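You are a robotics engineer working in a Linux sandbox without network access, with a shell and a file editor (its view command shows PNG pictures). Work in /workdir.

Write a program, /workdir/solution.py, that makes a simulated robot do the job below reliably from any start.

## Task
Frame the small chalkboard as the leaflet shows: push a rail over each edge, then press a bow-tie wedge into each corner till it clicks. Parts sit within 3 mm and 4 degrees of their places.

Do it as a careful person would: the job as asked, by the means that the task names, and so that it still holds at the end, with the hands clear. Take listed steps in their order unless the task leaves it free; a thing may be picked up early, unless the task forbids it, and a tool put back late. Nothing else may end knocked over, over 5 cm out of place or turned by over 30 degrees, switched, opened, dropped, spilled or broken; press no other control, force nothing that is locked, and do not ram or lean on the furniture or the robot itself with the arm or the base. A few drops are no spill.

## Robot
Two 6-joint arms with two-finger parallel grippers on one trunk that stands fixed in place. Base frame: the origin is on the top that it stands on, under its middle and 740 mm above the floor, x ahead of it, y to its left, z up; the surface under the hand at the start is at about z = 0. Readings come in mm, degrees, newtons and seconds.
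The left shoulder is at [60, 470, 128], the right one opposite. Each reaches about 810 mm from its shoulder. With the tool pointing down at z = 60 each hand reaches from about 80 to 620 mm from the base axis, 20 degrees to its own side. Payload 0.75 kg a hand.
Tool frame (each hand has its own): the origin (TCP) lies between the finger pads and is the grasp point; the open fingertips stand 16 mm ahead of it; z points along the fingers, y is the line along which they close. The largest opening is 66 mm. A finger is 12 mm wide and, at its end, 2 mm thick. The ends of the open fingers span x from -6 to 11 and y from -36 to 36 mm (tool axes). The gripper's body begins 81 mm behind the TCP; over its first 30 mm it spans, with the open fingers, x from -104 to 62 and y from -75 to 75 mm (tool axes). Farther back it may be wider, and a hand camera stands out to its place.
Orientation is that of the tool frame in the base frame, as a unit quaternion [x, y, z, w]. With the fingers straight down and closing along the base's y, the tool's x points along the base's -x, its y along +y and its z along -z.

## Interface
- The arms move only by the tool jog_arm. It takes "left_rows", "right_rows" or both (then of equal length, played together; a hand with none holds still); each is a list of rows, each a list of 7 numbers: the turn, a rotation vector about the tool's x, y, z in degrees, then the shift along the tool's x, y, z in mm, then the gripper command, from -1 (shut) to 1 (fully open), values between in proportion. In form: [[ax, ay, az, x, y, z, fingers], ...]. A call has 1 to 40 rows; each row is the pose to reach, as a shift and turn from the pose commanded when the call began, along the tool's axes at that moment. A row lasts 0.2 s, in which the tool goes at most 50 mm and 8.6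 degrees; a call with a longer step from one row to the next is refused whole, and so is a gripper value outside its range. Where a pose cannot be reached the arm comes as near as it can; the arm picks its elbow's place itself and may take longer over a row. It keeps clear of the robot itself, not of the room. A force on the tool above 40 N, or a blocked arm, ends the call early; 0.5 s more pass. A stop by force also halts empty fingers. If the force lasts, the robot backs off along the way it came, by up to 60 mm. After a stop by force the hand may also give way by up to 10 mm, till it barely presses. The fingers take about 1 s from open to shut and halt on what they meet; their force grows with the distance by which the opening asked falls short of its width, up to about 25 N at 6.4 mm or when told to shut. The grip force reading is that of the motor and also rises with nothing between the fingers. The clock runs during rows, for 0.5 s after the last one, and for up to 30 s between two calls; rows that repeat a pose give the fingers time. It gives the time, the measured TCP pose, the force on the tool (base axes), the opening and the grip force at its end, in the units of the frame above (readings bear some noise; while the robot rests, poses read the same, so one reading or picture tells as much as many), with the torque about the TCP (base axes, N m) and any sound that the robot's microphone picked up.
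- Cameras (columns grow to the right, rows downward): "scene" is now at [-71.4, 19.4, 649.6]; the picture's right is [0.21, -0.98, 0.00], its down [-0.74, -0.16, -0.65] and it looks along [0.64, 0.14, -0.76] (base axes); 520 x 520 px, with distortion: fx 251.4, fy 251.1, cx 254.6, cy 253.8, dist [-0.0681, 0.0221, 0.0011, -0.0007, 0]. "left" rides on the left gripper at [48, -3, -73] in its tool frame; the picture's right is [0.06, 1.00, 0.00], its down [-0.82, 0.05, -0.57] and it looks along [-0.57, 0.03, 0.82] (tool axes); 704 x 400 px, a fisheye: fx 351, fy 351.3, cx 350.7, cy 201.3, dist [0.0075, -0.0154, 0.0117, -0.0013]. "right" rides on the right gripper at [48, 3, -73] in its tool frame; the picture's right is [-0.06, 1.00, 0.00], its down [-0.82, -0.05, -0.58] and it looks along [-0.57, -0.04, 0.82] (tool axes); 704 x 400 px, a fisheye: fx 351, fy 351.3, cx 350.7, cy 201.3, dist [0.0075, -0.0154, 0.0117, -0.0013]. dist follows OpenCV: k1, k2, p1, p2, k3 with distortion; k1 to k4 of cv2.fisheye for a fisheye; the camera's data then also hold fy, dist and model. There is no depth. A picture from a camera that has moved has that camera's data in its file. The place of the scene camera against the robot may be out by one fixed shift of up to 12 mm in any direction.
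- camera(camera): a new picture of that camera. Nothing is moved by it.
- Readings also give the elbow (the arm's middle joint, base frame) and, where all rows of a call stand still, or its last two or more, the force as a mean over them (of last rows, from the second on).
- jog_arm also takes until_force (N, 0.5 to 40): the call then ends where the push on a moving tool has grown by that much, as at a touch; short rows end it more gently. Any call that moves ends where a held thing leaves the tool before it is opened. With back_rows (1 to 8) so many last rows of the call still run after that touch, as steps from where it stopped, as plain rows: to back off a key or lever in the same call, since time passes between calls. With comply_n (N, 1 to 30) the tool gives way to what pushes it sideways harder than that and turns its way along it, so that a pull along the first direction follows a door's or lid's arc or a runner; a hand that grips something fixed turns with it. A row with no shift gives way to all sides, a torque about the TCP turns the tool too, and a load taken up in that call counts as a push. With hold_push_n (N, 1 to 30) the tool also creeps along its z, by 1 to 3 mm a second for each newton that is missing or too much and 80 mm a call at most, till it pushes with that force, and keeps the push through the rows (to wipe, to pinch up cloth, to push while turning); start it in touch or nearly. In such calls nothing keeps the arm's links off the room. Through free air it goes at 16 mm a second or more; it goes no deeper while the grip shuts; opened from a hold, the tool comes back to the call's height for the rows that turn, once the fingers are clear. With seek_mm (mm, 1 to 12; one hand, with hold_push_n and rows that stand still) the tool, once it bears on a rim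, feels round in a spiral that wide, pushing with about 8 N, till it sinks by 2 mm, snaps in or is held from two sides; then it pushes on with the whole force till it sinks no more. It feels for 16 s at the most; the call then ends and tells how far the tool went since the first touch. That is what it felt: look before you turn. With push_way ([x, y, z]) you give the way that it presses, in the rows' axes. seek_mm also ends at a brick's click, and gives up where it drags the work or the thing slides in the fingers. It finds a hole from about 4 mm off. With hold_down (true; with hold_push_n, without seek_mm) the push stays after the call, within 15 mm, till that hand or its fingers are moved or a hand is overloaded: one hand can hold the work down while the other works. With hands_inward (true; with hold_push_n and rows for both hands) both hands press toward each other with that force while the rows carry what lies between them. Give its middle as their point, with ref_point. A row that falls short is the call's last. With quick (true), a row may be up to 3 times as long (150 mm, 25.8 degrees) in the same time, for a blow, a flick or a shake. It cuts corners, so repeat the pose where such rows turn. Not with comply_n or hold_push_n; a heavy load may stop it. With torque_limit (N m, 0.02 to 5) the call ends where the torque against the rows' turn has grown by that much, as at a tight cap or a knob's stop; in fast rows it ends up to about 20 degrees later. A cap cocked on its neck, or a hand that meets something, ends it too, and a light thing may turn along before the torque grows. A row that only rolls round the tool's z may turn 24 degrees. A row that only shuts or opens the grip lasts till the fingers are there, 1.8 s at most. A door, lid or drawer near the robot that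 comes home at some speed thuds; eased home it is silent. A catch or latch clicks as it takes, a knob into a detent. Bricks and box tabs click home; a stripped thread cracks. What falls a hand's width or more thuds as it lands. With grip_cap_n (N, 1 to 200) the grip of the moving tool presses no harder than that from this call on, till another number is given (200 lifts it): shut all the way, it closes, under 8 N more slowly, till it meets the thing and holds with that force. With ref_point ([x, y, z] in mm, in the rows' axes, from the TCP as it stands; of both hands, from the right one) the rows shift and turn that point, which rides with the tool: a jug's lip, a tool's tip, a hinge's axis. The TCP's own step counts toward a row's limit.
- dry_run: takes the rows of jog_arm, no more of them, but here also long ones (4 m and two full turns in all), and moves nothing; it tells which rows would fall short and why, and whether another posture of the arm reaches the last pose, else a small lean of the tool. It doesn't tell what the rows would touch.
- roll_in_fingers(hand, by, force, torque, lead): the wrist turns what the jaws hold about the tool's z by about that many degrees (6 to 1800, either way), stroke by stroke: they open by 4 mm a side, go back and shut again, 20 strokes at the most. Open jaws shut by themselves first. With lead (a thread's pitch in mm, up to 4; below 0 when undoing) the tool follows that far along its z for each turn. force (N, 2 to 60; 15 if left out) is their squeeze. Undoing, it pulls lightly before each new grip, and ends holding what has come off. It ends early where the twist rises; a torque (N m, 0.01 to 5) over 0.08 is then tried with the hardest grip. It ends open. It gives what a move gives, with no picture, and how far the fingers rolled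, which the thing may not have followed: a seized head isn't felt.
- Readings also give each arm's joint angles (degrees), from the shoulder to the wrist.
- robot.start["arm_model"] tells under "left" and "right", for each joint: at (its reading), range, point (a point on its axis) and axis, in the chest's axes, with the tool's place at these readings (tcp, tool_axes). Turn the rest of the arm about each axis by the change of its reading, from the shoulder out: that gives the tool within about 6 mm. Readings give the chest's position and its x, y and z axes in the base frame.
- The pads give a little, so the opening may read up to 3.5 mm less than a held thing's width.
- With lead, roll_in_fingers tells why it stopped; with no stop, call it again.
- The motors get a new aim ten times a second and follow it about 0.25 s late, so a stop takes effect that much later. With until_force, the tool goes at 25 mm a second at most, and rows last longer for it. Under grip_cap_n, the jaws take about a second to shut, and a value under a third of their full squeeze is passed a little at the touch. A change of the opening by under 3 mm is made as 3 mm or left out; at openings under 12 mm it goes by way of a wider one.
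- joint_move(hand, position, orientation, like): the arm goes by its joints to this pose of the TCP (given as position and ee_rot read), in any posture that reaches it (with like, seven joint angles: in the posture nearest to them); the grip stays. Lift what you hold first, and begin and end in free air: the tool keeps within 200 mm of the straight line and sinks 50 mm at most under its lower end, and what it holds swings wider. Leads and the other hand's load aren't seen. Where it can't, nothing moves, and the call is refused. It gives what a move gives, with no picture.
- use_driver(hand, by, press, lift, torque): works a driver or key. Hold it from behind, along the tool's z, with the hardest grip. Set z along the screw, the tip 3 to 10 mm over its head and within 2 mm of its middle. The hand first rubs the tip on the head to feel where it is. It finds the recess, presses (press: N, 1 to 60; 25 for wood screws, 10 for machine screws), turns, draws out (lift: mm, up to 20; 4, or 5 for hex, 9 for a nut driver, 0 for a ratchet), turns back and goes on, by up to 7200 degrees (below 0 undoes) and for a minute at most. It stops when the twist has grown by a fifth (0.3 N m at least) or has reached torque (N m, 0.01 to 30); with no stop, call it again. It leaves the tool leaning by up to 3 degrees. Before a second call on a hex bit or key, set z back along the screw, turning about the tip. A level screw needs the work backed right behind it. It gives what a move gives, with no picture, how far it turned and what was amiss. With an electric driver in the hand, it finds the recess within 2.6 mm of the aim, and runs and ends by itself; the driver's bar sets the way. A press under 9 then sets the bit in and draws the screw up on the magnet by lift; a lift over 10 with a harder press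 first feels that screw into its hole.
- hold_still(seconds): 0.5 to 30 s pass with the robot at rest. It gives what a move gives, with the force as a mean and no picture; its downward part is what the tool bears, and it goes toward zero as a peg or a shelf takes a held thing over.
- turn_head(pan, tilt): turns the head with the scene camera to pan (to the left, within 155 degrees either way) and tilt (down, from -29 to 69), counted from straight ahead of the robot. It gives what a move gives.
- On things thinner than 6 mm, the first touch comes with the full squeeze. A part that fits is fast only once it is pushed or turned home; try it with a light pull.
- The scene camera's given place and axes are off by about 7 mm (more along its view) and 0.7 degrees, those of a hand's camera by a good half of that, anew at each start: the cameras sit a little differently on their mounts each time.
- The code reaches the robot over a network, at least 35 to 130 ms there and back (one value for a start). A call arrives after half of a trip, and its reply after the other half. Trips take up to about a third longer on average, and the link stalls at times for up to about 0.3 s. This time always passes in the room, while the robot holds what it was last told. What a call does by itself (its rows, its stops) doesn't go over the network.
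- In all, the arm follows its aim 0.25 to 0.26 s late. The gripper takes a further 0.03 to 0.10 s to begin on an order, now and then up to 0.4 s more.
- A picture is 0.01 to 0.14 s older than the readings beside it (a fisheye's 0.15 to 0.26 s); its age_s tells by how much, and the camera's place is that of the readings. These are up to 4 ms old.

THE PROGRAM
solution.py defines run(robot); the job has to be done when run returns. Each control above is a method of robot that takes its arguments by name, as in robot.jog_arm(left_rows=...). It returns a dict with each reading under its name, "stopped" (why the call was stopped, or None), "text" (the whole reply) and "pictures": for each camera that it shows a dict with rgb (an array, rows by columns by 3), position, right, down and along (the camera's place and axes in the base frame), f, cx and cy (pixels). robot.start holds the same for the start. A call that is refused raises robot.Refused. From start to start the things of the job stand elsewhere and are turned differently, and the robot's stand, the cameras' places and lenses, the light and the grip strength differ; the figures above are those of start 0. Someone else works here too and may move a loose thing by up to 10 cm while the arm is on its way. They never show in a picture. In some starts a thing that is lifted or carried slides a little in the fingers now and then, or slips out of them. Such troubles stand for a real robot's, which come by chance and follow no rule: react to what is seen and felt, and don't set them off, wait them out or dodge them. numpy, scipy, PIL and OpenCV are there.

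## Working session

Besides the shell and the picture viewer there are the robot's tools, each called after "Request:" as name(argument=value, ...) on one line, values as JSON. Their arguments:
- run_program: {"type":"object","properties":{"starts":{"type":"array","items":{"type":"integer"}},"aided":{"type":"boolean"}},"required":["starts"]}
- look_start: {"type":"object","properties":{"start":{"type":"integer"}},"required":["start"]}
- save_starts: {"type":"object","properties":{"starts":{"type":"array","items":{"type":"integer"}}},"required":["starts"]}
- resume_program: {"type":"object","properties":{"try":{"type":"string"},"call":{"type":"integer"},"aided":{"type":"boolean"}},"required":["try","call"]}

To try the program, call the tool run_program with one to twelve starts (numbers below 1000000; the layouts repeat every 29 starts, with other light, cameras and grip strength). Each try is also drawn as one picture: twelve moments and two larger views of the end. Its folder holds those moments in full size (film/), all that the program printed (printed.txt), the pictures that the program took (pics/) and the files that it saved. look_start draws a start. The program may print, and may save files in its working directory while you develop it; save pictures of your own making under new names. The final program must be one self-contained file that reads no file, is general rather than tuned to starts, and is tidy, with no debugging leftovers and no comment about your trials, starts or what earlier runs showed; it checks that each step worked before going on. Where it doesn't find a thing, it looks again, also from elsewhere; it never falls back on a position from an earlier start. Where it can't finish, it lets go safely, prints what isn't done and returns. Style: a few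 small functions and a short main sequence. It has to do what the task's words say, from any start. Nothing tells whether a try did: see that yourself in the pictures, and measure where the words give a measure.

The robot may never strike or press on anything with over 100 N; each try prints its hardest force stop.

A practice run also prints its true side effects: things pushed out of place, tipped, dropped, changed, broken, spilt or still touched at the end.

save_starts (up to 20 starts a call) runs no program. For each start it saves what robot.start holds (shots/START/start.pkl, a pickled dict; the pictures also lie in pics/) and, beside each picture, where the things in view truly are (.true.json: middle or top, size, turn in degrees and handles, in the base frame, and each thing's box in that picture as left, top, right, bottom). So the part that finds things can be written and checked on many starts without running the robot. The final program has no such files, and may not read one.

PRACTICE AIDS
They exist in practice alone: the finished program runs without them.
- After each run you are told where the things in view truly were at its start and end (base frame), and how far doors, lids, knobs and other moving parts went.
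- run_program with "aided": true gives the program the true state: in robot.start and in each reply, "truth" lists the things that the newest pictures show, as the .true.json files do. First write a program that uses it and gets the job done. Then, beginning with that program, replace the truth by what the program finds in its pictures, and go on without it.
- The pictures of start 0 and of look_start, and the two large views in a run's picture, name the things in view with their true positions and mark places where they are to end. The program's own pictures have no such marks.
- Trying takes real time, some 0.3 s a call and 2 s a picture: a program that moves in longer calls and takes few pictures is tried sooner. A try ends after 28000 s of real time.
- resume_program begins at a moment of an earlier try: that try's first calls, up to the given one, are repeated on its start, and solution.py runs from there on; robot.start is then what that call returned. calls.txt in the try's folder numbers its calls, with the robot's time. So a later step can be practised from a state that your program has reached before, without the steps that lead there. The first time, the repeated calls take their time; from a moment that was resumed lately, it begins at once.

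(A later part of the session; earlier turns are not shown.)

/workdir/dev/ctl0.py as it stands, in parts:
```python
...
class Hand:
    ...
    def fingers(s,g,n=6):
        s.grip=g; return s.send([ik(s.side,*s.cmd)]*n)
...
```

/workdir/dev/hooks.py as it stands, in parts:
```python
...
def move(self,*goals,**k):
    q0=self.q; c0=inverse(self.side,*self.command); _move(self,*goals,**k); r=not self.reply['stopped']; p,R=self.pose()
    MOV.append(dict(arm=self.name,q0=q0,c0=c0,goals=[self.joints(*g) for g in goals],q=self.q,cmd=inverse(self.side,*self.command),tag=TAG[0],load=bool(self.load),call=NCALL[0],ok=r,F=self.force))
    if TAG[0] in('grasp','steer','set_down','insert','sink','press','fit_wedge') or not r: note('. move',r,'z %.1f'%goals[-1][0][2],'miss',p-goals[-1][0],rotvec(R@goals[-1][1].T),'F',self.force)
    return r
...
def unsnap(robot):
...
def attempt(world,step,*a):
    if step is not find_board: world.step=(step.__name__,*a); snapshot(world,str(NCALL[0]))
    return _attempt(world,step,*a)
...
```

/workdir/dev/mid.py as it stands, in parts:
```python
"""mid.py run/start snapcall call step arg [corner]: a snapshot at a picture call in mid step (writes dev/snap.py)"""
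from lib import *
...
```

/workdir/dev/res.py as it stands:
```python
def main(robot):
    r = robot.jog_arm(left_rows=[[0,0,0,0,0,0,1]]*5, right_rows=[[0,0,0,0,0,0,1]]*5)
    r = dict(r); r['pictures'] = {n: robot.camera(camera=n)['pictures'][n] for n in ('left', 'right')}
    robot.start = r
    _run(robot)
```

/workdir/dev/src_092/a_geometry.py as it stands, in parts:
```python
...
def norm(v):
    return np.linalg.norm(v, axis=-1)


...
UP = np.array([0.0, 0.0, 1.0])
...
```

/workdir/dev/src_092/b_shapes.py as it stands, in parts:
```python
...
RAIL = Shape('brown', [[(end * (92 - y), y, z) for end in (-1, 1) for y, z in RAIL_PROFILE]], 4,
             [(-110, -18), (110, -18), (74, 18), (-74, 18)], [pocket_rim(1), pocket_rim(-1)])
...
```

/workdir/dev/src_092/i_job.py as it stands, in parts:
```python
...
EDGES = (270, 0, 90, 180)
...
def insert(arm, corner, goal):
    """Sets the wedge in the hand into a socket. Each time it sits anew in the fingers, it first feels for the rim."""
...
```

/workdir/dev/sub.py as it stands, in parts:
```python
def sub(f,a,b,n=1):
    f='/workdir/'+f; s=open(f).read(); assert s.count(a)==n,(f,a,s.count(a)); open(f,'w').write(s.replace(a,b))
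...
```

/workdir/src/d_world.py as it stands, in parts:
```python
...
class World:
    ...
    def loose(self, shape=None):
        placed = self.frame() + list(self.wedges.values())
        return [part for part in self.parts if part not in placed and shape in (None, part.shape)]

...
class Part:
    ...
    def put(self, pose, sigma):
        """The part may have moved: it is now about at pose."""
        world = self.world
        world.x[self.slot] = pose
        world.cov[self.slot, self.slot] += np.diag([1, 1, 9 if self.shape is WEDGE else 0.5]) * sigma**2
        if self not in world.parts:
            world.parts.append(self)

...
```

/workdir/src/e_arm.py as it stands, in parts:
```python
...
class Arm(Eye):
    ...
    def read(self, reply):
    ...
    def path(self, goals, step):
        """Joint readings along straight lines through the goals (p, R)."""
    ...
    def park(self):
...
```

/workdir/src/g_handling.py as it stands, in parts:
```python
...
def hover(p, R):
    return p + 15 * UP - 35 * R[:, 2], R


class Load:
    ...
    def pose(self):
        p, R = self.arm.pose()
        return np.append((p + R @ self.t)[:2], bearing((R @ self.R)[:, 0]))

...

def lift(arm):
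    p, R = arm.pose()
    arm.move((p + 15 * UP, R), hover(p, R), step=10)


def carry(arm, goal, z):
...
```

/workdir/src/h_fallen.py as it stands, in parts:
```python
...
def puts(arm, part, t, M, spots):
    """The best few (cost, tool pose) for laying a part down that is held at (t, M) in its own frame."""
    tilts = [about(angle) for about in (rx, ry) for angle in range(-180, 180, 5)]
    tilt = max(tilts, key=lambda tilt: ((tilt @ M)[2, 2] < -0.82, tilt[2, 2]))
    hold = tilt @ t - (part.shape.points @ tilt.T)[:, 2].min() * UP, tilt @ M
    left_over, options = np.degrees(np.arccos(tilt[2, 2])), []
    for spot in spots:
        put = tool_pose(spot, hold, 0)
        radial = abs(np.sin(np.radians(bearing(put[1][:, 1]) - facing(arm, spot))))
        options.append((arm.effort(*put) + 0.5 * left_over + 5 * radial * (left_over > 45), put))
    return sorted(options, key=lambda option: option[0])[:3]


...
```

```bash
cd /workdir; grep -n "!!\|lay_flat\|grasp \|locate\|set_down\|-> (\[" runs/094_start186/trace.txt | grep -v "!! \(fit_rail\|recover\|lay_rail\)" | cut -c1-170 | sed -n 1,100p
```

```text
28: 39          !! look Trouble('a part is not where it was')
29: 39        !! fetch Trouble('a part is not where it was')
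52: 47          !! look Trouble('a part is not where it was')
53: 47        !! fetch Trouble('a part is not where it was')
59: 48    locate left R[246. 221. 261.] [246. 221. 261.]
63: 59     -> ([[-0.15, -0.0, -0.99], [-0.99, -0.01, 0.15], [-0.01, 1.0, 0.0]], array([255.96, 221.77,  18.25])) 4.6s
64: 59    lay_flat left R[246. 221. 261.] y81l1s89 [255.96 221.77  18.25]
65: 63      grasp left [244.48 219.51  33.66] y-99l0s-0 22
69: 65        !! grasp Trouble('the fingers met something beside a part')
70: 65      !! lay_flat Trouble('the fingers met something beside a part')
75: 67    locate left R[246. 221. 261.] [246. 221. 261.]
79: 78     -> ([[-0.15, 0.02, -0.99], [-0.99, 0.0, 0.15], [0.01, 1.0, 0.02]], array([256.38, 221.56,  18.72])) 4.4s
80: 78    lay_flat left R[246. 221. 261.] y81l-0s89 [256.38 221.56  18.72]
81: 83      grasp left [245.71 222.81  34.81] y81l16s1 22
85: 85        !! grasp Trouble('the fingers met something beside a part')
86: 85      !! lay_flat Trouble('the fingers met something beside a part')
91: 87    locate left R[246. 221. 261.] [246. 221. 261.]
95: 98     -> ([[-0.16, 0.01, -0.99], [-0.99, -0.0, 0.16], [-0.0, 1.0, 0.01]], array([256.63, 221.61,  18.95])) 4.3s
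96: 98    lay_flat left R[246. 221. 261.] y81l0s89 [256.63 221.61  18.95]
97:103      grasp left [247.16 231.29  32.76] y81l-16s1 22
101:105        !! grasp Trouble('the fingers met something beside a part')
102:105      !! lay_flat Trouble('the fingers met something beside a part')
107:107    locate left R[246. 221. 261.] [246. 221. 261.]
111:118     -> ([[-0.15, 0.02, -0.99], [-0.99, -0.0, 0.15], [0.0, 1.0, 0.02]], array([256.88, 221.29,  19.1 ])) 4.4s
112:118    lay_flat left R[246. 221. 261.] y81l-0s89 [256.88 221.29  19.1 ]
113:122      grasp left [245.63 219.    43.67] y-99l0s-1 22
116:128      set_down left [170.   -73.45  42.29] y-0l-0s-30
126:150    locate right R[165.98 -78.83  -0.06] [165.98 -78.83  -0.06]
130:161     -> ([[1.0, 0.01, -0.03], [-0.03, -0.01, -1.0], [-0.01, 1.0, -0.0]], array([155.28, -82.82,  18.92])) 4.3s
131:161    lay_flat right R[165.98 -78.83  -0.06] y178l1s89 [155.28 -82.82  18.92]
132:165      grasp right [158.9  -94.02  34.26] y-2l0s0 22
136:170      !! lay_flat Trouble('a part slipped out of the fingers')
141:173    locate right R[155.61 -82.42  -1.79] [155.61 -82.42  -1.79]
145:184     -> ([[1.0, 0.01, -0.09], [-0.09, 0.05, -0.99], [-0.0, 1.0, 0.05]], array([153.7 , -87.28,  19.2 ])) 4.2s
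146:184    lay_flat right R[155.61 -82.42  -1.79] y175l0s87 [153.7  -87.28  19.2 ]
147:188      grasp right [156.72 -97.83  35.13] y-5l0s-3 22
152:194      !! lay_flat Trouble('a part slipped out of the fingers')
157:197    locate right R[154.7  -84.58  -5.35] [154.7  -84.58  -5.35]
161:208     -> ([[1.0, 0.01, -0.08], [-0.08, 0.0, -1.0], [-0.01, 1.0, 0.0]], array([154.33, -87.18,  17.17])) 4.1s
162:208    lay_flat right R[154.7  -84.58  -5.35] y176l0s90 [154.33 -87.18  17.17]
163:212      grasp right [157.48 -98.38  32.61] y-4l0s-0 22
166:218      set_down right [137.92 -77.82  34.44] y0l0s-30
170:222    locate right R[132.93 -77.01  -0.33] [132.93 -77.01  -0.33]
174:233     -> ([[1.0, 0.0, -0.0], [-0.0, -0.02, -1.0], [-0.0, 1.0, -0.02]], array([132.95, -84.1 ,  18.58])) 4.4s
175:233    lay_flat right R[132.93 -77.01  -0.33] y180l0s89 [132.95 -84.1   18.58]
176:237      grasp right [136.94 -95.46  33.72] y-0l0s1 22
179:243      set_down right [137.99 -77.82  34.43] y0l0s-30
183:247    locate right R[133.79 -76.96  -0.4 ] [133.79 -76.96  -0.4 ]
187:258     -> ([[1.0, 0.01, -0.0], [-0.0, 0.01, -1.0], [-0.01, 1.0, 0.01]], array([134.14, -86.29,  18.51])) 4.1s
188:258    lay_flat right R[133.79 -76.96  -0.4 ] y180l1s89 [134.14 -86.29  18.51]
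189:262      grasp right [138.12 -97.1   34.05] y-0l0s-1 22
192:268      set_down right [137.86 -77.81  34.46] y0l0s-30
196:272    locate right R[133.83 -76.47  -0.1 ] [133.83 -76.47  -0.1 ]
200:283     -> ([[1.0, -0.0, -0.0], [-0.0, 0.0, -1.0], [0.0, 1.0, 0.0]], array([133.13, -85.26,  17.94])) 4.0s
201:283    lay_flat right R[133.83 -76.47  -0.1 ] y180l-0s90 [133.13 -85.26  17.94]
202:287      grasp right [137.13 -96.25  33.35] y-0l0s-0 22
205:293      set_down right [138.02 -77.83  34.42] y-0l-0s-30
209:297    locate right R[133.44 -76.94   0.19] [133.44 -76.94   0.19]
213:308     -> ([[1.0, -0.0, 0.0], [0.0, 0.02, -1.0], [0.0, 1.0, 0.02]], array([133.82, -85.4 ,  17.96])) 4.5s
214:308    lay_flat right R[133.44 -76.94   0.19] y-180l-0s89 [133.82 -85.4   17.96]
215:312      grasp right [137.82 -96.11  33.56] y0l0s-1 22
218:318      set_down right [138.04 -77.83  34.42] y-0l-0s-30
222:322    locate right R[134.09 -76.28   0.01] [134.09 -76.28   0.01]
226:333     -> ([[1.0, 0.01, -0.0], [-0.0, 0.01, -1.0], [-0.01, 1.0, 0.01]], array([133.98, -84.65,  18.14])) 4.5s
227:333    lay_flat right R[134.09 -76.28   0.01] y180l0s89 [133.98 -84.65  18.14]
228:337      grasp right [137.97 -95.48  33.67] y-0l0s-1 22
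231:343      set_down right [137.91 -77.81  34.45] y0l0s-30
239:350    locate right R[134.03 -76.28   0.03] [134.03 -76.28   0.03]
243:361     -> ([[1.0, 0.0, 0.0], [0.0, 0.02, -1.0], [-0.0, 1.0, 0.02]], array([134.48, -84.53,  17.15])) 4.3s
244:361    lay_flat right R[134.03 -76.28   0.03] y-180l0s89 [134.48 -84.53  17.15]
245:365      grasp right [138.49 -95.18  32.79] y0l0s-1 22
248:371      set_down right [137.94 -77.82  34.44] y0l0s-30
252:375    locate right R[133.79 -76.6    0.27] [133.79 -76.6    0.27]
256:386     -> ([[1.0, 0.01, 0.0], [0.0, 0.04, -1.0], [-0.01, 1.0, 0.04]], array([134.98, -84.06,  18.03])) 4.2s
257:386    lay_flat right R[133.79 -76.6    0.27] y-180l0s88 [134.98 -84.06  18.03]
258:390      grasp right [139.02 -94.41  33.87] y0l0s-2 22
261:396      set_down right [137.89 -77.81  34.45] y0l0s-30
265:400    locate right R[134.15 -75.9    0.07] [134.15 -75.9    0.07]
269:411     -> ([[1.0, 0.01, 0.0], [0.0, 0.03, -1.0], [-0.01, 1.0, 0.03]], array([133.34, -83.55,  18.42])) 4.3s
270:411    lay_flat right R[134.15 -75.9    0.07] y-180l0s88 [133.34 -83.55  18.42]
271:415      grasp right [137.38 -94.11  34.11] y0l0s-2 22
274:421      set_down right [137.9  -77.81  34.45] y0l0s-30
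278:425    locate right R[134.53 -74.78   0.18] [134.53 -74.78   0.18]
282:436     -> ([[1.0, 0.01, 0.0], [0.0, 0.0, -1.0], [-0.01, 1.0, 0.0]], array([135.73, -83.38,  17.84])) 4.4s
283:436    lay_flat right R[134.53 -74.78   0.18] y-180l0s90 [135.73 -83.38  17.84]
284:440      grasp right [139.77 -94.33  33.26] y0l0s-0 22
288:447      set_down right [137.89 -77.81  34.45] y0l0s-30
292:451    locate right R[134.46 -75.1    0.31] [134.46 -75.1    0.31]
296:462     -> ([[1.0, 0.01, 0.0], [0.0, 0.04, -1.0], [-0.01, 1.0, 0.04]], array([134.84, -83.98,  16.47])) 4.1s
297:462    lay_flat right R[134.46 -75.1    0.31] y-180l0s88 [134.84 -83.98  16.47]
298:466      grasp right [138.89 -94.3   32.32] y0l0s-2 22
301:472      set_down right [137.87 -77.81  34.45] y0l0s-30
305:476    locate right R[134.07 -76.19  -0.03] [134.07 -76.19  -0.03]
309:487     -> ([[1.0, 0.0, -0.0], [-0.0, -0.01, -1.0], [-0.0, 1.0, -0.01]], array([133.08, -84.37,  16.95])) 4.3s
310:487    lay_flat right R[134.07 -76.19  -0.03] y180l0s89 [133.08 -84.37  16.95]
311:491      grasp right [137.08 -95.57  32.21] y-0l0s1 22
314:497      set_down right [137.95 -77.82  34.44] y0l0s-30
322:503    locate right R[135.36 -75.68  -0.25] [135.36 -75.68  -0.25]
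326:514     -> ([[1.0, 0.0, 0.0], [0.0, -0.0, -1.0], [-0.0, 1.0, -0.0]], array([135.77, -83.16,  17.29])) 4.4s
327:514    lay_flat right R[135.36 -75.68  -0.25] y-180l0s90 [135.77 -83.16  17.29]
```

```bash
cd /workdir; for f in runs/*/trace.txt; do n=$(grep -c "^ *[0-9]* *lay_flat [lr]" $f); if [ $n -gt 0 ]; then echo "$(echo $f | cut -d/ -f2) $n: $(grep "^ *[0-9]* *lay_flat [lr]" $f | head -7 | sed -E 's/.*lay_flat (l|r)[a-z]* ([RW])\[[^]]*\] y[-0-9]*(l[-0-9]*s[-0-9]*).*/\1\2\3/' | tr '\n' ' ') | $(grep -h "framed\|Gave" $(dirname $f)/printed.txt | cut -c1-30)"; fi; done
```

```text
038_start5 1: lWl-5s-84  | The chalkboard is framed.
039_start0 5: lWl10s35 lWl14s-10 lWl17s-17 lWl-14s10 lWl1s-20  | The chalkboard is framed.
039_start4 1: rWl-12s19  | The chalkboard is framed.
039_start6 1: lRl1s39  | Gave up: a part is out of reac
043_start11 1: lRl-0s15  | The chalkboard is framed.
055_start27 23: lWl0s-5 lWl1s-28 lWl1s-39 lWl-3s-39 lWl3s-43 lWl3s-52 lWl3s-14  | Gave up: a fallen part could n
058_start33 1: lRl-0s-2  | Gave up: a part is not where i
058_start45 2: lRl1s61 lRl3s60  | 
058_start56 4: lWl9s-45 lWl3s37 lWl-1s-39 lWl2s-38  | The chalkboard is framed.
060_start45 7: lWl-8s-3 lWl2s86 rWl4s2 rWl-2s80 lWl1s89 lWl1s-36 lWl2s-35  | The chalkboard is framed.
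060_start85 1: lWl-9s37  | The chalkboard is framed.
064_start36 6: lWl6s61 rWl4s85 lWl-4s-23 lWl-1s-29 rWl8s-10 rWl-0s82  | The chalkboard is framed.
064_start38 4: lWl-0s1 rWl4s-57 rWl-3s2 rWl0s84  | The chalkboard is framed.
064_start39 5: lWl2s1 rWl-4s80 rWl-1s-0 rWl-2s84 lWl-2s-1  | The chalkboard is framed.
064_start46 3: lWl3s48 lWl-11s35 lWl3s44  | The chalkboard is framed.
064_start52 1: lWl-0s83  | Gave up: the fingers met somet
065_start52 4: rWl-5s83 rWl15s-1 rWl-86s3 rWl85s-3  | The chalkboard is framed.
065_start54 1: lWl1s-44  | The chalkboard is framed.
066_start58 1: lWl2s38  | The chalkboard is framed.
066_start59 2: lWl-5s85 lWl2s88  | The chalkboard is framed.
066_start69 1: lWl-1s-3  | The chalkboard is framed.
067_start74 7: lWl-0s-24 lWl4s-20 rWl-2s14 rWl2s-1 rWl-11s-2 rWl0s-5 rWl-1s81  | The chalkboard is framed.
067_start76 4: lWl1s82 rWl1s0 rWl-3s-85 lWl16s-33  | The chalkboard is framed.
068_start80 3: lRl-2s-25 lRl-2s-25 lRl-2s-26  | Gave up: something is in the w
068_start84 1: lWl0s0  | The chalkboard is framed.
072_start101 10: lWl-1s-4 lWl-0s89 lWl1s-2 lWl-1s87 lWl-2s-4 lWl-0s87 lWl-1s1  | The chalkboard is framed.
072_start105 2: lWl-2s1 lWl2s4  | The chalkboard is framed.
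072_start106 2: lWl-5s-39 lWl6s-15  | The chalkboard is framed.
072_start110 1: lWl-0s-28  | Gave up: not all parts were fo
073_start108 1: lWl-0s89  | 
074_start110 2: lWl-1s1 lWl0s87  | 
075_start114 1: lWl-4s37  | The chalkboard is framed.
075_start121 1: lRl6s-9  | The chalkboard is framed.
075_start122 2: rRl9s11 lWl-2s37  | The chalkboard is framed.
075_start124 5: lRl0s-7 lRl0s-9 lRl0s-6 lRl0s-5 lRl-0s-5  | Gave up: a part is not where i
076_start124 1: lWl-89s-1  | The chalkboard is framed.
082_start124 1: lWl-1s-24  | The chalkboard is framed.
082_start143 1: lWl-1s-42  | The chalkboard is framed.
083_start148 2: lWl1s35 lWl-3s30  | The chalkboard is framed.
083_start149 1: lWl-0s4  | The chalkboard is framed.
083_start151 1: lRl0s3  | The chalkboard is framed.
083_start156 2: lRl3s2 lWl4s12  | The chalkboard is framed.
084_start162 1: lWl0s39  | The chalkboard is framed.
084_start163 2: rWl5s6 rWl-2s83  | The chalkboard is framed.
084_start170 11: lWl-6s46 lWl-6s-45 lWl7s-45 lWl7s-46 lWl6s-46 lWl-6s-44 lWl-6s45  | Gave up: the fingers missed a 
087_start186 10: lRl0s35 lRl0s90 lRl0s90 lRl1s89 lRl0s90 lRl0s90 lRl0s89  | Gave up: the fingers met somet
088_start114 2: lWl-0s-1 lWl3s85  | The chalkboard is framed.
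088_start186 3: lWl3s1 lWl-0s2 lWl-2s88  | The chalkboard is framed.
088_start195 2: lWl14s-24 lWl-2s-1  | The chalkboard is framed.
091_start202 1: lWl-0s89  | The chalkboard is framed.
092_start214 1: lWl-1s1  | The chalkboard is framed.
092_start216 2: lWl-8s45 lWl1s38  | The chalkboard is framed.
092_start220 2: lWl-0s0 rWl-1s84  | The chalkboard is framed.
094_start186 33: lRl1s89 lRl-0s89 lRl0s89 lRl-0s89 rRl1s89 rRl0s87 rRl0s90  | Gave up: a part slipped out of
```

```bash
cd /workdir; cat dev/fault1.py | cut -c1-200 | head -40; sed -n 165,170p runs/094_start186/trace.txt | cut -c1-200; sed -n 132,137p runs/094_start186/trace.txt | cut -c1-200;  sed -n 63,69p runs/094_start186/trace.txt | cut -c1-200
```

```text
_steer1=steer; FAULT=[1]
def steer(world,rail,along,goal):
    if FAULT and world.rails.get(90) is rail:
        FAULT.pop(); world.rails.pop(90); rail.missed=True; raise Trouble('a part is not where it was')
    return _steer1(world,rail,along,goal)
214        . move True z 32.6 miss [0.37 1.1  0.28] [ 0.04 -0.15  0.01] F [0.5 0.5 3.2]
218      set_down right [137.92 -77.82  34.44] y0l0s-30
219        . move True z 61.4 miss [-1.2  -0.22 -2.7 ] [-0.27 -0.    0.3 ] F [ 0.3  4.3 -0.9]
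220        . move True z 33.4 miss [-0.41  0.18  2.2 ] [ 0.34  0.05 -0.2 ] F [0.4 0.4 1.2]
220        release right
222    locate right R[132.93 -77.01  -0.33] [132.93 -77.01  -0.33]
165      grasp right [158.9  -94.02  34.26] y-2l0s0 22
166        . move True z 54.3 miss [-0.45 -0.51  1.04] [ 0.08 -0.08  0.17] F [-0.9 -2.5 -0.3]
167        . move True z 34.3 miss [0.49 0.95 0.01] [-0.05 -0.07  0.21] F [0.4 1.5 2.3]
170        # stopped in row 10 (right hand): the held thing left the tool; the commanded pose is now the measured one []
170      !! lay_flat Trouble('a part slipped out of the fingers')
170    !! recover Trouble('a part slipped out of the fingers')
 59     -> ([[-0.15, -0.0, -0.99], [-0.99, -0.01, 0.15], [-0.01, 1.0, 0.0]], array([255.96, 221.77,  18.25])) 4.6s
 59    lay_flat left R[246. 221. 261.] y81l1s89 [255.96 221.77  18.25]
 63      grasp left [244.48 219.51  33.66] y-99l0s-0 22
 64        . move True z 53.7 miss [ 0.34 -0.69  0.5 ] [-0.06 -0.25  0.29] F [ 0.5  0.4 -0.6]
 65          # stopped in row 6 (left hand): the force on the tool changed by as much as was asked; the commanded pose now lies on the row's line, as far along as the tool got []
 65        . move False z 33.7 miss [ 0.49 -1.01  9.18] [-0.46 -0.36  0.24] F [-0.4 -1.1  3.3]
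 65        !! grasp Trouble('the fingers met something beside a part')
```

```bash
cd /workdir; python - <<'E'
import sys, base64; sys.path.insert(0,'dev')
from sub import *
sub('src/h_fallen.py', '''    tilt = max(tilts, key=lambda tilt: ((tilt @ M)[2, 2] < -0.82, tilt[2, 2]))
''', '''    # A rail that stands on its edge topples only from a steep slant.
    least_upright = 0.68 if part.shape is RAIL else 0.82
    tilt = max(tilts, key=lambda tilt: (-(tilt @ M)[2, 2] > least_upright, tilt[2, 2]))
''')
sub('src/g_handling.py', '''def lift(arm):
    p, R = arm.pose()
    arm.move((p + 15 * UP, R), hover(p, R), step=10)
''', '''def lift(arm):
    """Takes the hand up, at first along the faces of its fingers."""
    p, R = arm.pose()
    arm.move((p + 15 * (UP - R[2, 1] * R[:, 1]), R), hover(p, R), step=10)
''')
open('dev/snap.py','w').write('SNAP=%r\n' % base64.b64encode(open('runs/087_start186/128.snap','rb').read()).decode())
open('dev/res2.py','w').write('''
def main(robot):
    world = unsnap(robot)
    for A in world.left, world.right:
        A.failed = []; A.read(robot.start); A.command = A.reading; A.grip = A.width / 33 - 1
    rail = min(world.loose(RAIL), key=lambda p: norm(p.pose[:2] - [142, 240]))
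    rail.put(np.array(WHERE), 5); world.stray = rail
    steps = [(f, e) for f in ('fit_rail', 'fit_wedge') for e in EDGES]
    for f, e in steps[steps.index(world.step):][:1]: attempt(world, globals()[f], e)
    world.left.park(); print('rail done')
WHERE = [218., 220, -91]
''')
E
./build.sh dev/hooks.py dev/snap.py dev/res2.py | tail -1
```

```text
undefined LAST in lm
```

Request:
resume_program(try="087_start186", call=205)

```text
start 186: the program ran to its end; ended at 614 s after 86 calls; force stops 0; side effects: none; picture: runs/095_start186/film.png
truly, at the start (base frame, mm): grooved frame rail middle [331.0, 423.0, 11.0], turned 174.0 degrees; grooved frame rail middle [309.0, -3.0, 11.0], turned 3.0 degrees; grooved frame rail middle [428.0, -98.0, 11.0], turned -11.0 degrees; grooved frame rail middle [142.0, 240.0, 11.0], turned -148.0 degrees; bow-tie wedge middle [279.0, 495.0, 7.0], turned 14.0 degrees; bow-tie wedge middle [525.0, 480.0, 7.0], turned 123.0 degrees; bow-tie wedge middle [508.0, -205.0, 7.0], turned 7.0 degrees; bow-tie wedge middle [343.0, -247.0, 7.0], turned -158.0 degrees; small lettered chalkboard middle [360.0, 125.0, 8.0], turned -90.0 degrees; pumpkin rib middle [365.0, -349.0, 67.0], turned 90.0 degrees; pumpkin rib middle [300.0, -349.0, 67.0], turned 90.0 degrees; frame leaflet middle [609.0, 181.0, 133.0], turned -94.0 degrees; pumpkin rib middle [430.0, -349.0, 67.0], turned 90.0 degrees
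truly, at the end (base frame, mm): grooved frame rail middle [331.0, 423.0, 11.0], turned 174.0 degrees; grooved frame rail middle [266.0, 128.0, 11.0], turned -91.0 degrees; grooved frame rail middle [359.0, 37.0, 11.0], turned 0.0 degrees; grooved frame rail middle [450.0, 129.0, 11.0], turned 90.0 degrees; bow-tie wedge middle [279.0, 495.0, 7.0], turned 14.0 degrees; bow-tie wedge middle [525.0, 480.0, 7.0], turned 123.0 degrees; bow-tie wedge middle [508.0, -205.0, 7.0], turned 7.0 degrees; bow-tie wedge middle [343.0, -247.0, 7.0], turned -158.0 degrees; pumpkin rib middle [300.0, -349.0, 67.0], turned 90.0 degrees; pumpkin rib middle [365.0, -349.0, 67.0], turned 90.0 degrees; pumpkin rib middle [430.0, -349.0, 67.0], turned 90.0 degrees; slotted oak stand middle [365.0, -535.0, 64.0], turned -90.0 degrees; lantern roof middle [285.0, 672.0, 34.0], turned -88.0 degrees; carrying ring middle [150.0, 730.0, 24.0], turned -60.0 degrees; grooved corner post middle [310.0, 800.0, 70.0], turned 0.0 degrees; grooved corner post middle [380.0, 800.0, 70.0], turned 90.0 degrees
rail done
cpu 14.699289697 calls 214 pics 15
```

```bash
cd /workdir; grep -n "!!\|lay_flat\|grasp \|locate\|set_down\|-> (\[" runs/095_start186/trace.txt | cut -c1-170 | head -30
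```

```text
3:128    locate left R[218. 220. -91.] [218. 220. -91.]
7:139     -> ([[-0.18, -0.0, -0.98], [-0.98, -0.0, 0.18], [-0.0, 1.0, -0.0]], array([251.06, 216.71,  17.67])) 4.3s
8:139    lay_flat left R[218. 220. -91.] y80l0s90 [251.06 216.71  17.67]
9:144      grasp left [240.89 222.6   42.03] y80l0s-0 22
12:150      set_down left [201.85 -34.42  37.73] y135l-0s45
18:158    locate right R[198.71 -45.33 -44.46] [198.71 -45.33 -44.46]
22:169     -> ([[0.71, 0.7, -0.03], [-0.7, 0.71, -0.01], [0.01, 0.03, 1.0]], array([198.44, -42.96,  -0.43])) 4.1s
34:177        grasp left [201.42 -46.55  22.9 ] y-45l0s0 36 3
42:186      set_down left [468.89 133.36  22.54] y90l-1s0
54:195      grasp left [468.08 136.57  30.4 ] y90l0s0 36
```

```bash
cd /workdir; rm -rf dev/src_096; cp -r src dev/src_096; ./build.sh; python dev/lint.py 1; cp solution.py dev/final_096.py; grep -n "open(\|pickle\|truth\|print(" solution.py; cat src/c_pictures.py
```

```text
1700 solution.py
unused {'RAIL_PROFILE', 'run'}
unused attrs set() {'__init__'}
long []
1698:        print('The chalkboard is framed.')
1700:        print(f'Gave up: {trouble}. Not done: ' + ', '.join(step[0] for step in steps))
# ---------------------------------------------------------------- pictures

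def above(value, limit, softness):
    return 0.5 + 0.5 * np.tanh((value - limit) / (2 * softness))


def sample(image, uv):
    uv = uv.astype(np.float32)
    return cv2.remap(image, uv[..., 0], uv[..., 1], cv2.INTER_LINEAR, borderValue=np.nan)


class Picture:
    """A picture with its lens and a map (0 to 1) for each material."""

    def __init__(self, data):
        self.data = data
        self.R = np.array([data['right'], data['down'], data['along']], float).T
        self.R = Rotation.from_matrix(self.R).as_matrix()
        self.p = np.array(data['position'], float)
        self.rgb = cv2.GaussianBlur(data['rgb'].astype(np.float32), (0, 0), 0.7) + 4
        r, g, b = np.log(self.rgb).transpose(2, 0, 1)
        # Colours count from that of the green mat. A warm or cool cast trades red for blue and leaves their sum.
        green = (r + b - 2 * g < -0.14) & (r < g) & (b < g + 0.1) & (g > 3.8)
        if green.sum() < 500:
            green[:] = True
        red, blue, light = (v - np.median(v[green]) for v in (r - g, b - g, g))
        close_up = data['model'] == 'fisheye'
        glint_on_wood = close_up * above(red - blue, 0.16, 0.02) * above(white_tophat(light, 15), 0.2, 0.03)
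        # Sunlight makes the mat yellower than it is in the shade, and from afar the dark wood too.
        sun_on_mat = np.clip(-blue, 0, 0.12)
        sun_on_walnut = 0 if close_up else np.clip(-0.6 * (light + 0.55), 0, 0.3)
        self.maps = {
            'light': light,
            'mat': above(sun_on_mat - red, -0.09, 0.02),
            'dark': above(-light, 0.3, 0.06),
            'brown': np.maximum(above(red, 0.25, 0.035), glint_on_wood) * above(light, -1.8, 0.15),
            'orange': above(red, 0.7, 0.04) * above(light, -0.6, 0.1),
            'brass': above(-blue - red / 2, 0.18, 0.03),
            'walnut': (above(red - blue, 0.17, 0.03) * above(blue + sun_on_walnut, -0.22, 0.03)
                       * above(-light, 0.25, 0.07)),
            'slate': above(red, 0.08, 0.02) * above(blue, 0.03, 0.03) * above(-light, 0.25, 0.06)}

    def pixels(self, X):
        """Pixels of points given in the camera's frame."""
        d, k = self.data, self.data['dist']
        x, y, z = np.moveaxis(X, -1, 0)
        if d['model'] == 'fisheye':
            r = np.hypot(x, y) + 1e-9
            t = np.arctan2(r, z)
            gain = t * np.polyval([*k[::-1], 1], t * t) / r
            u, v = x * gain, y * gain
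        else:
            x, y = x / np.maximum(z, 1), y / np.maximum(z, 1)
            r2 = x * x + y * y
            gain = np.polyval([k[4], k[1], k[0], 1], r2)
            u = x * gain + 2 * k[2] * x * y + k[3] * (r2 + 2 * x * x)
            v = y * gain + 2 * k[3] * x * y + k[2] * (r2 + 2 * y * y)
        return np.stack([u * d['f'] + d['cx'], v * d['fy'] + d['cy']], -1)

    def hide(self, points, margin):
        """Marks the hull of points (camera's frame) as not seen."""
        hull = cv2.convexHull(np.int32(np.round(self.pixels(points))))
        for image in self.maps.values():
            cv2.fillConvexPoly(image, hull, np.nan)
            cv2.polylines(image, [hull], True, np.nan, 2 * margin)

    def from_above(self, material, grid, z):
        """A material's map over a grid of places at height z; NaN where it is not seen."""
        points = np.dstack([grid, np.full(grid.shape[:2], z)])
        return sample(self.maps[material], self.pixels((points - self.p) @ self.R))

    def edges(self, shape, R, t, others, reach):
        """Finds the contour of a shape at (R, t), among others, within reach pixels.

        Gives the points found, their pixels and normals, and the points that could have been seen."""
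        X = shape.points @ R.T + t
        i = shape.outline(-R.T @ t) & (~shape.is_rim | (reach <= 6))
        for other, M, origin in others:
            # An edge does not show in front of a thing of its own colour either.
            depth = np.where(shape.is_rim | (other is not shape), 1, 3)[:, None]
            i &= ~other.hides((X * depth - origin) @ M, -origin @ M)
        i = np.flatnonzero(i)
        if not len(i):
            return i, np.zeros((0, 2)), np.zeros((0, 2)), i
        X = X[i]
        uv = self.pixels(X)
        normal = (self.pixels(X + 0.1 * shape.along[i] @ R.T) - uv)[:, ::-1] * [1, -1]
        outward = self.pixels(X + 0.1 * (shape.face + shape.next_face)[i] @ R.T) - uv
        normal *= (np.sign((normal * outward).sum(1)) / (norm(normal) + 1e-9))[:, None]
        s = np.arange(-reach - 3, reach + 3.1, 0.5)
        lines = uv[:, None] + normal[:, None] * s[:, None]
        profile = np.where(shape.is_rim[i, None], 2 * sample(self.maps['light'], lines),
                           sample(self.maps[shape.material], lines))
        drop = -7.5 * gaussian_filter1d(profile, 2.5, order=1, mode='nearest', truncate=2.4)
        in_view = i[np.isfinite(drop[:, len(s) // 2])]
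        colours = np.nan_to_num(sample(self.rgb, lines))
        slope = norm(gaussian_filter1d(colours, 1.2, axis=1, order=1, mode='nearest'))
        # A wedge's faces take on the colour of what is near, so right at its contour any contrast counts.
        drop = np.nan_to_num(np.maximum(drop, slope / 13) if shape is WEDGE and reach <= 6 else drop)
        rows, columns = np.arange(len(uv)), np.arange(len(s))
        k = np.argmax(drop * np.exp(-0.5 * (s / reach)**2) * (abs(s) <= reach), 1)
        peak = np.argmax(slope * (abs(columns - k[:, None]) <= 3), 1).clip(1, len(s) - 2)
        a, b, c = (slope[rows, peak + step] for step in (-1, 0, 1))
        found = (drop[rows, k] > 0.3) & (b >= a) & (b >= c)
        offset = s[peak] + 0.25 * (a - c) / np.minimum(a - 2 * b + c, -1e-6)
        return i[found], (uv + normal * offset[:, None])[found], normal[found], in_view


def fit(picture, placed, x0, cov, reach, count=1, hint=0.0):
    """Refines the estimate (x0, cov), from x0 + hint on, till the first count things placed(x) match the picture.

    A thing is (shape, R, t). Gives the new estimate, the share of their contours that fits, and for
    the first thing that share among its lengthwise edges and among its other ones."""
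    x, x0, prior = np.append(x0 + hint, 0.0), np.append(x0, 0.0), np.linalg.inv(block_diag(cov, 0.25))
    for reach in [r for r in (36, 24, 16, 10, 6, 4, 3, 2) if r <= reach]:
        things = placed(x[:-1])
        edges = [picture.edges(*things[k], things[:k] + things[k + 1:], reach) for k in range(count)]

        def misses(x):
            return [((picture.pixels(shape.points[i] @ R.T + t) - uv) * normal).sum(1) + x[-1]
                    for (shape, R, t), (i, uv, normal, _) in zip(placed(x[:-1]), edges)]

        miss = np.concatenate(misses(x))
        J = np.array([np.concatenate(misses(x + step)) - miss for step in 0.01 * np.eye(len(x))]).T / 0.01
        scale, start = max(0.5, reach / 6), x
        for _ in range(8):
            weighted = J.T / (1 + ((miss + J @ (x - start)) / scale)**2) / max(1.25, scale)**2
            information = prior + weighted @ J
            x = start + np.linalg.solve(information, prior @ (x0 - start) - weighted @ miss)
    fitting, in_view = [e[0][abs(miss) < 1.2] for miss, e in zip(misses(x), edges)], [e[3] for e in edges]
    lengthwise = abs(things[0][0].along[:, 0]) > 0.9
    share = sum(map(len, fitting)) / max(sum(map(len, in_view)), 20)
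    shares = [kind[fitting[0]].sum() / max(kind[in_view[0]].sum(), 8) for kind in (lengthwise, ~lengthwise)]
    return x[:-1], np.linalg.inv(information)[:-1, :-1], share, shares


def ends_seen(picture, rail, *others):
    """Whether the ends of a rail (shape, R, t) match the picture when they may shift a little on their own."""
    _, R, t = rail
    x, _, share, _ = fit(picture, lambda x: [(ENDS, R, t + R[:, :2] @ x), *others], np.zeros(2), 2 * np.eye(2), 6)
    return share > 0.5 and norm(x) < 3


def grid_around(centre, radius, cell):
    steps = np.arange(-(radius // cell), radius // cell + 1) * cell
    return np.stack(np.meshgrid(centre[0] + steps, centre[1] + steps), -1)


def stencil(shape, yaw, cell, grow=0.0):
    """Top view of a shape, grown by some mm, as a small map."""
    half = int((norm(np.array(shape.footprint)).max() + 14) / cell)
    image = np.zeros((8 * half + 4, 8 * half + 4), np.float32)
    corners = np.int32((np.array(shape.footprint) @ rz(yaw)[:2, :2].T * 4 / cell + 4 * half + 1.5) * 16)
    cv2.fillPoly(image, [corners], 1, shift=4)
    if grow:
        cv2.polylines(image, [corners], True, 1, int(8 * grow / cell), shift=4)
    return cv2.resize(image, None, fx=0.25, fy=0.25, interpolation=cv2.INTER_AREA)


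def search(picture, shape, centre, radius, others=(), yaws=None, cell=2.0):
    """Yields (score, pose) of a shape's matches within radius of centre, the best first."""
    heights, period, step, gap = {BOARD: ([10], 90, 3, 0), RAIL: ([1, 11, 20], 360, 3, 0),
                                  WEDGE: ([7], 180, 12, 5)}[shape]
    grid = grid_around(centre, radius + norm(np.array(shape.footprint)).max() + 14, cell)
    solid = np.min([picture.from_above(shape.material, grid, z) for z in heights], 0)
    bare = picture.from_above('mat', grid, heights[0]) - solid / 2 if shape is WEDGE else 1 - solid
    solid, bare = np.nan_to_num(solid - 0.5), np.nan_to_num(bare - 0.5)
    if shape is BOARD:
        solid = grey_closing(solid, 9)  # wipes out the lettering
    best, best_yaw = np.full(solid.shape, -1.0), np.zeros(solid.shape)
    for yaw in np.arange(*(yaws or (0, period)), step):
        inside = stencil(shape, yaw, cell)
        ring = stencil(shape, yaw, cell, gap + 9) - stencil(shape, yaw, cell, gap)
        score = cv2.filter2D(solid, -1, inside / inside.sum()) + cv2.filter2D(bare, -1, ring / ring.sum())
        best_yaw[score > best] = yaw
        best = np.maximum(best, score)
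    if shape is RAIL:
        # The rack of the next kit is of the same wood, but it holds orange pieces.
        best -= 4 * cv2.blur(np.nan_to_num(picture.from_above('orange', grid, 11)), (int(90 / cell),) * 2)
    best[(norm(grid - centre[:2]) > radius) | (grid[..., 0] < 50)] = -1
    for part in others:
        best[covered(grid, part.shape, part.pose, 16 if part.shape is shape else 6)] = -1
    while True:
        at = np.unravel_index(best.argmax(), best.shape)
        pose = np.append(grid[at], best_yaw[at])
        yield best[at], pose
        best[covered(grid, shape, pose, 16)] = -1


def covered(points, shape, pose, margin):
    """Which of the points (x, y) lie within a margin of the box round a shape."""
    local = (points[..., :2] - pose[:2]) @ rz(pose[2])[:2, :2]
    return (abs(local) <= np.max(np.abs(shape.footprint), 0) + margin).all(-1)
```

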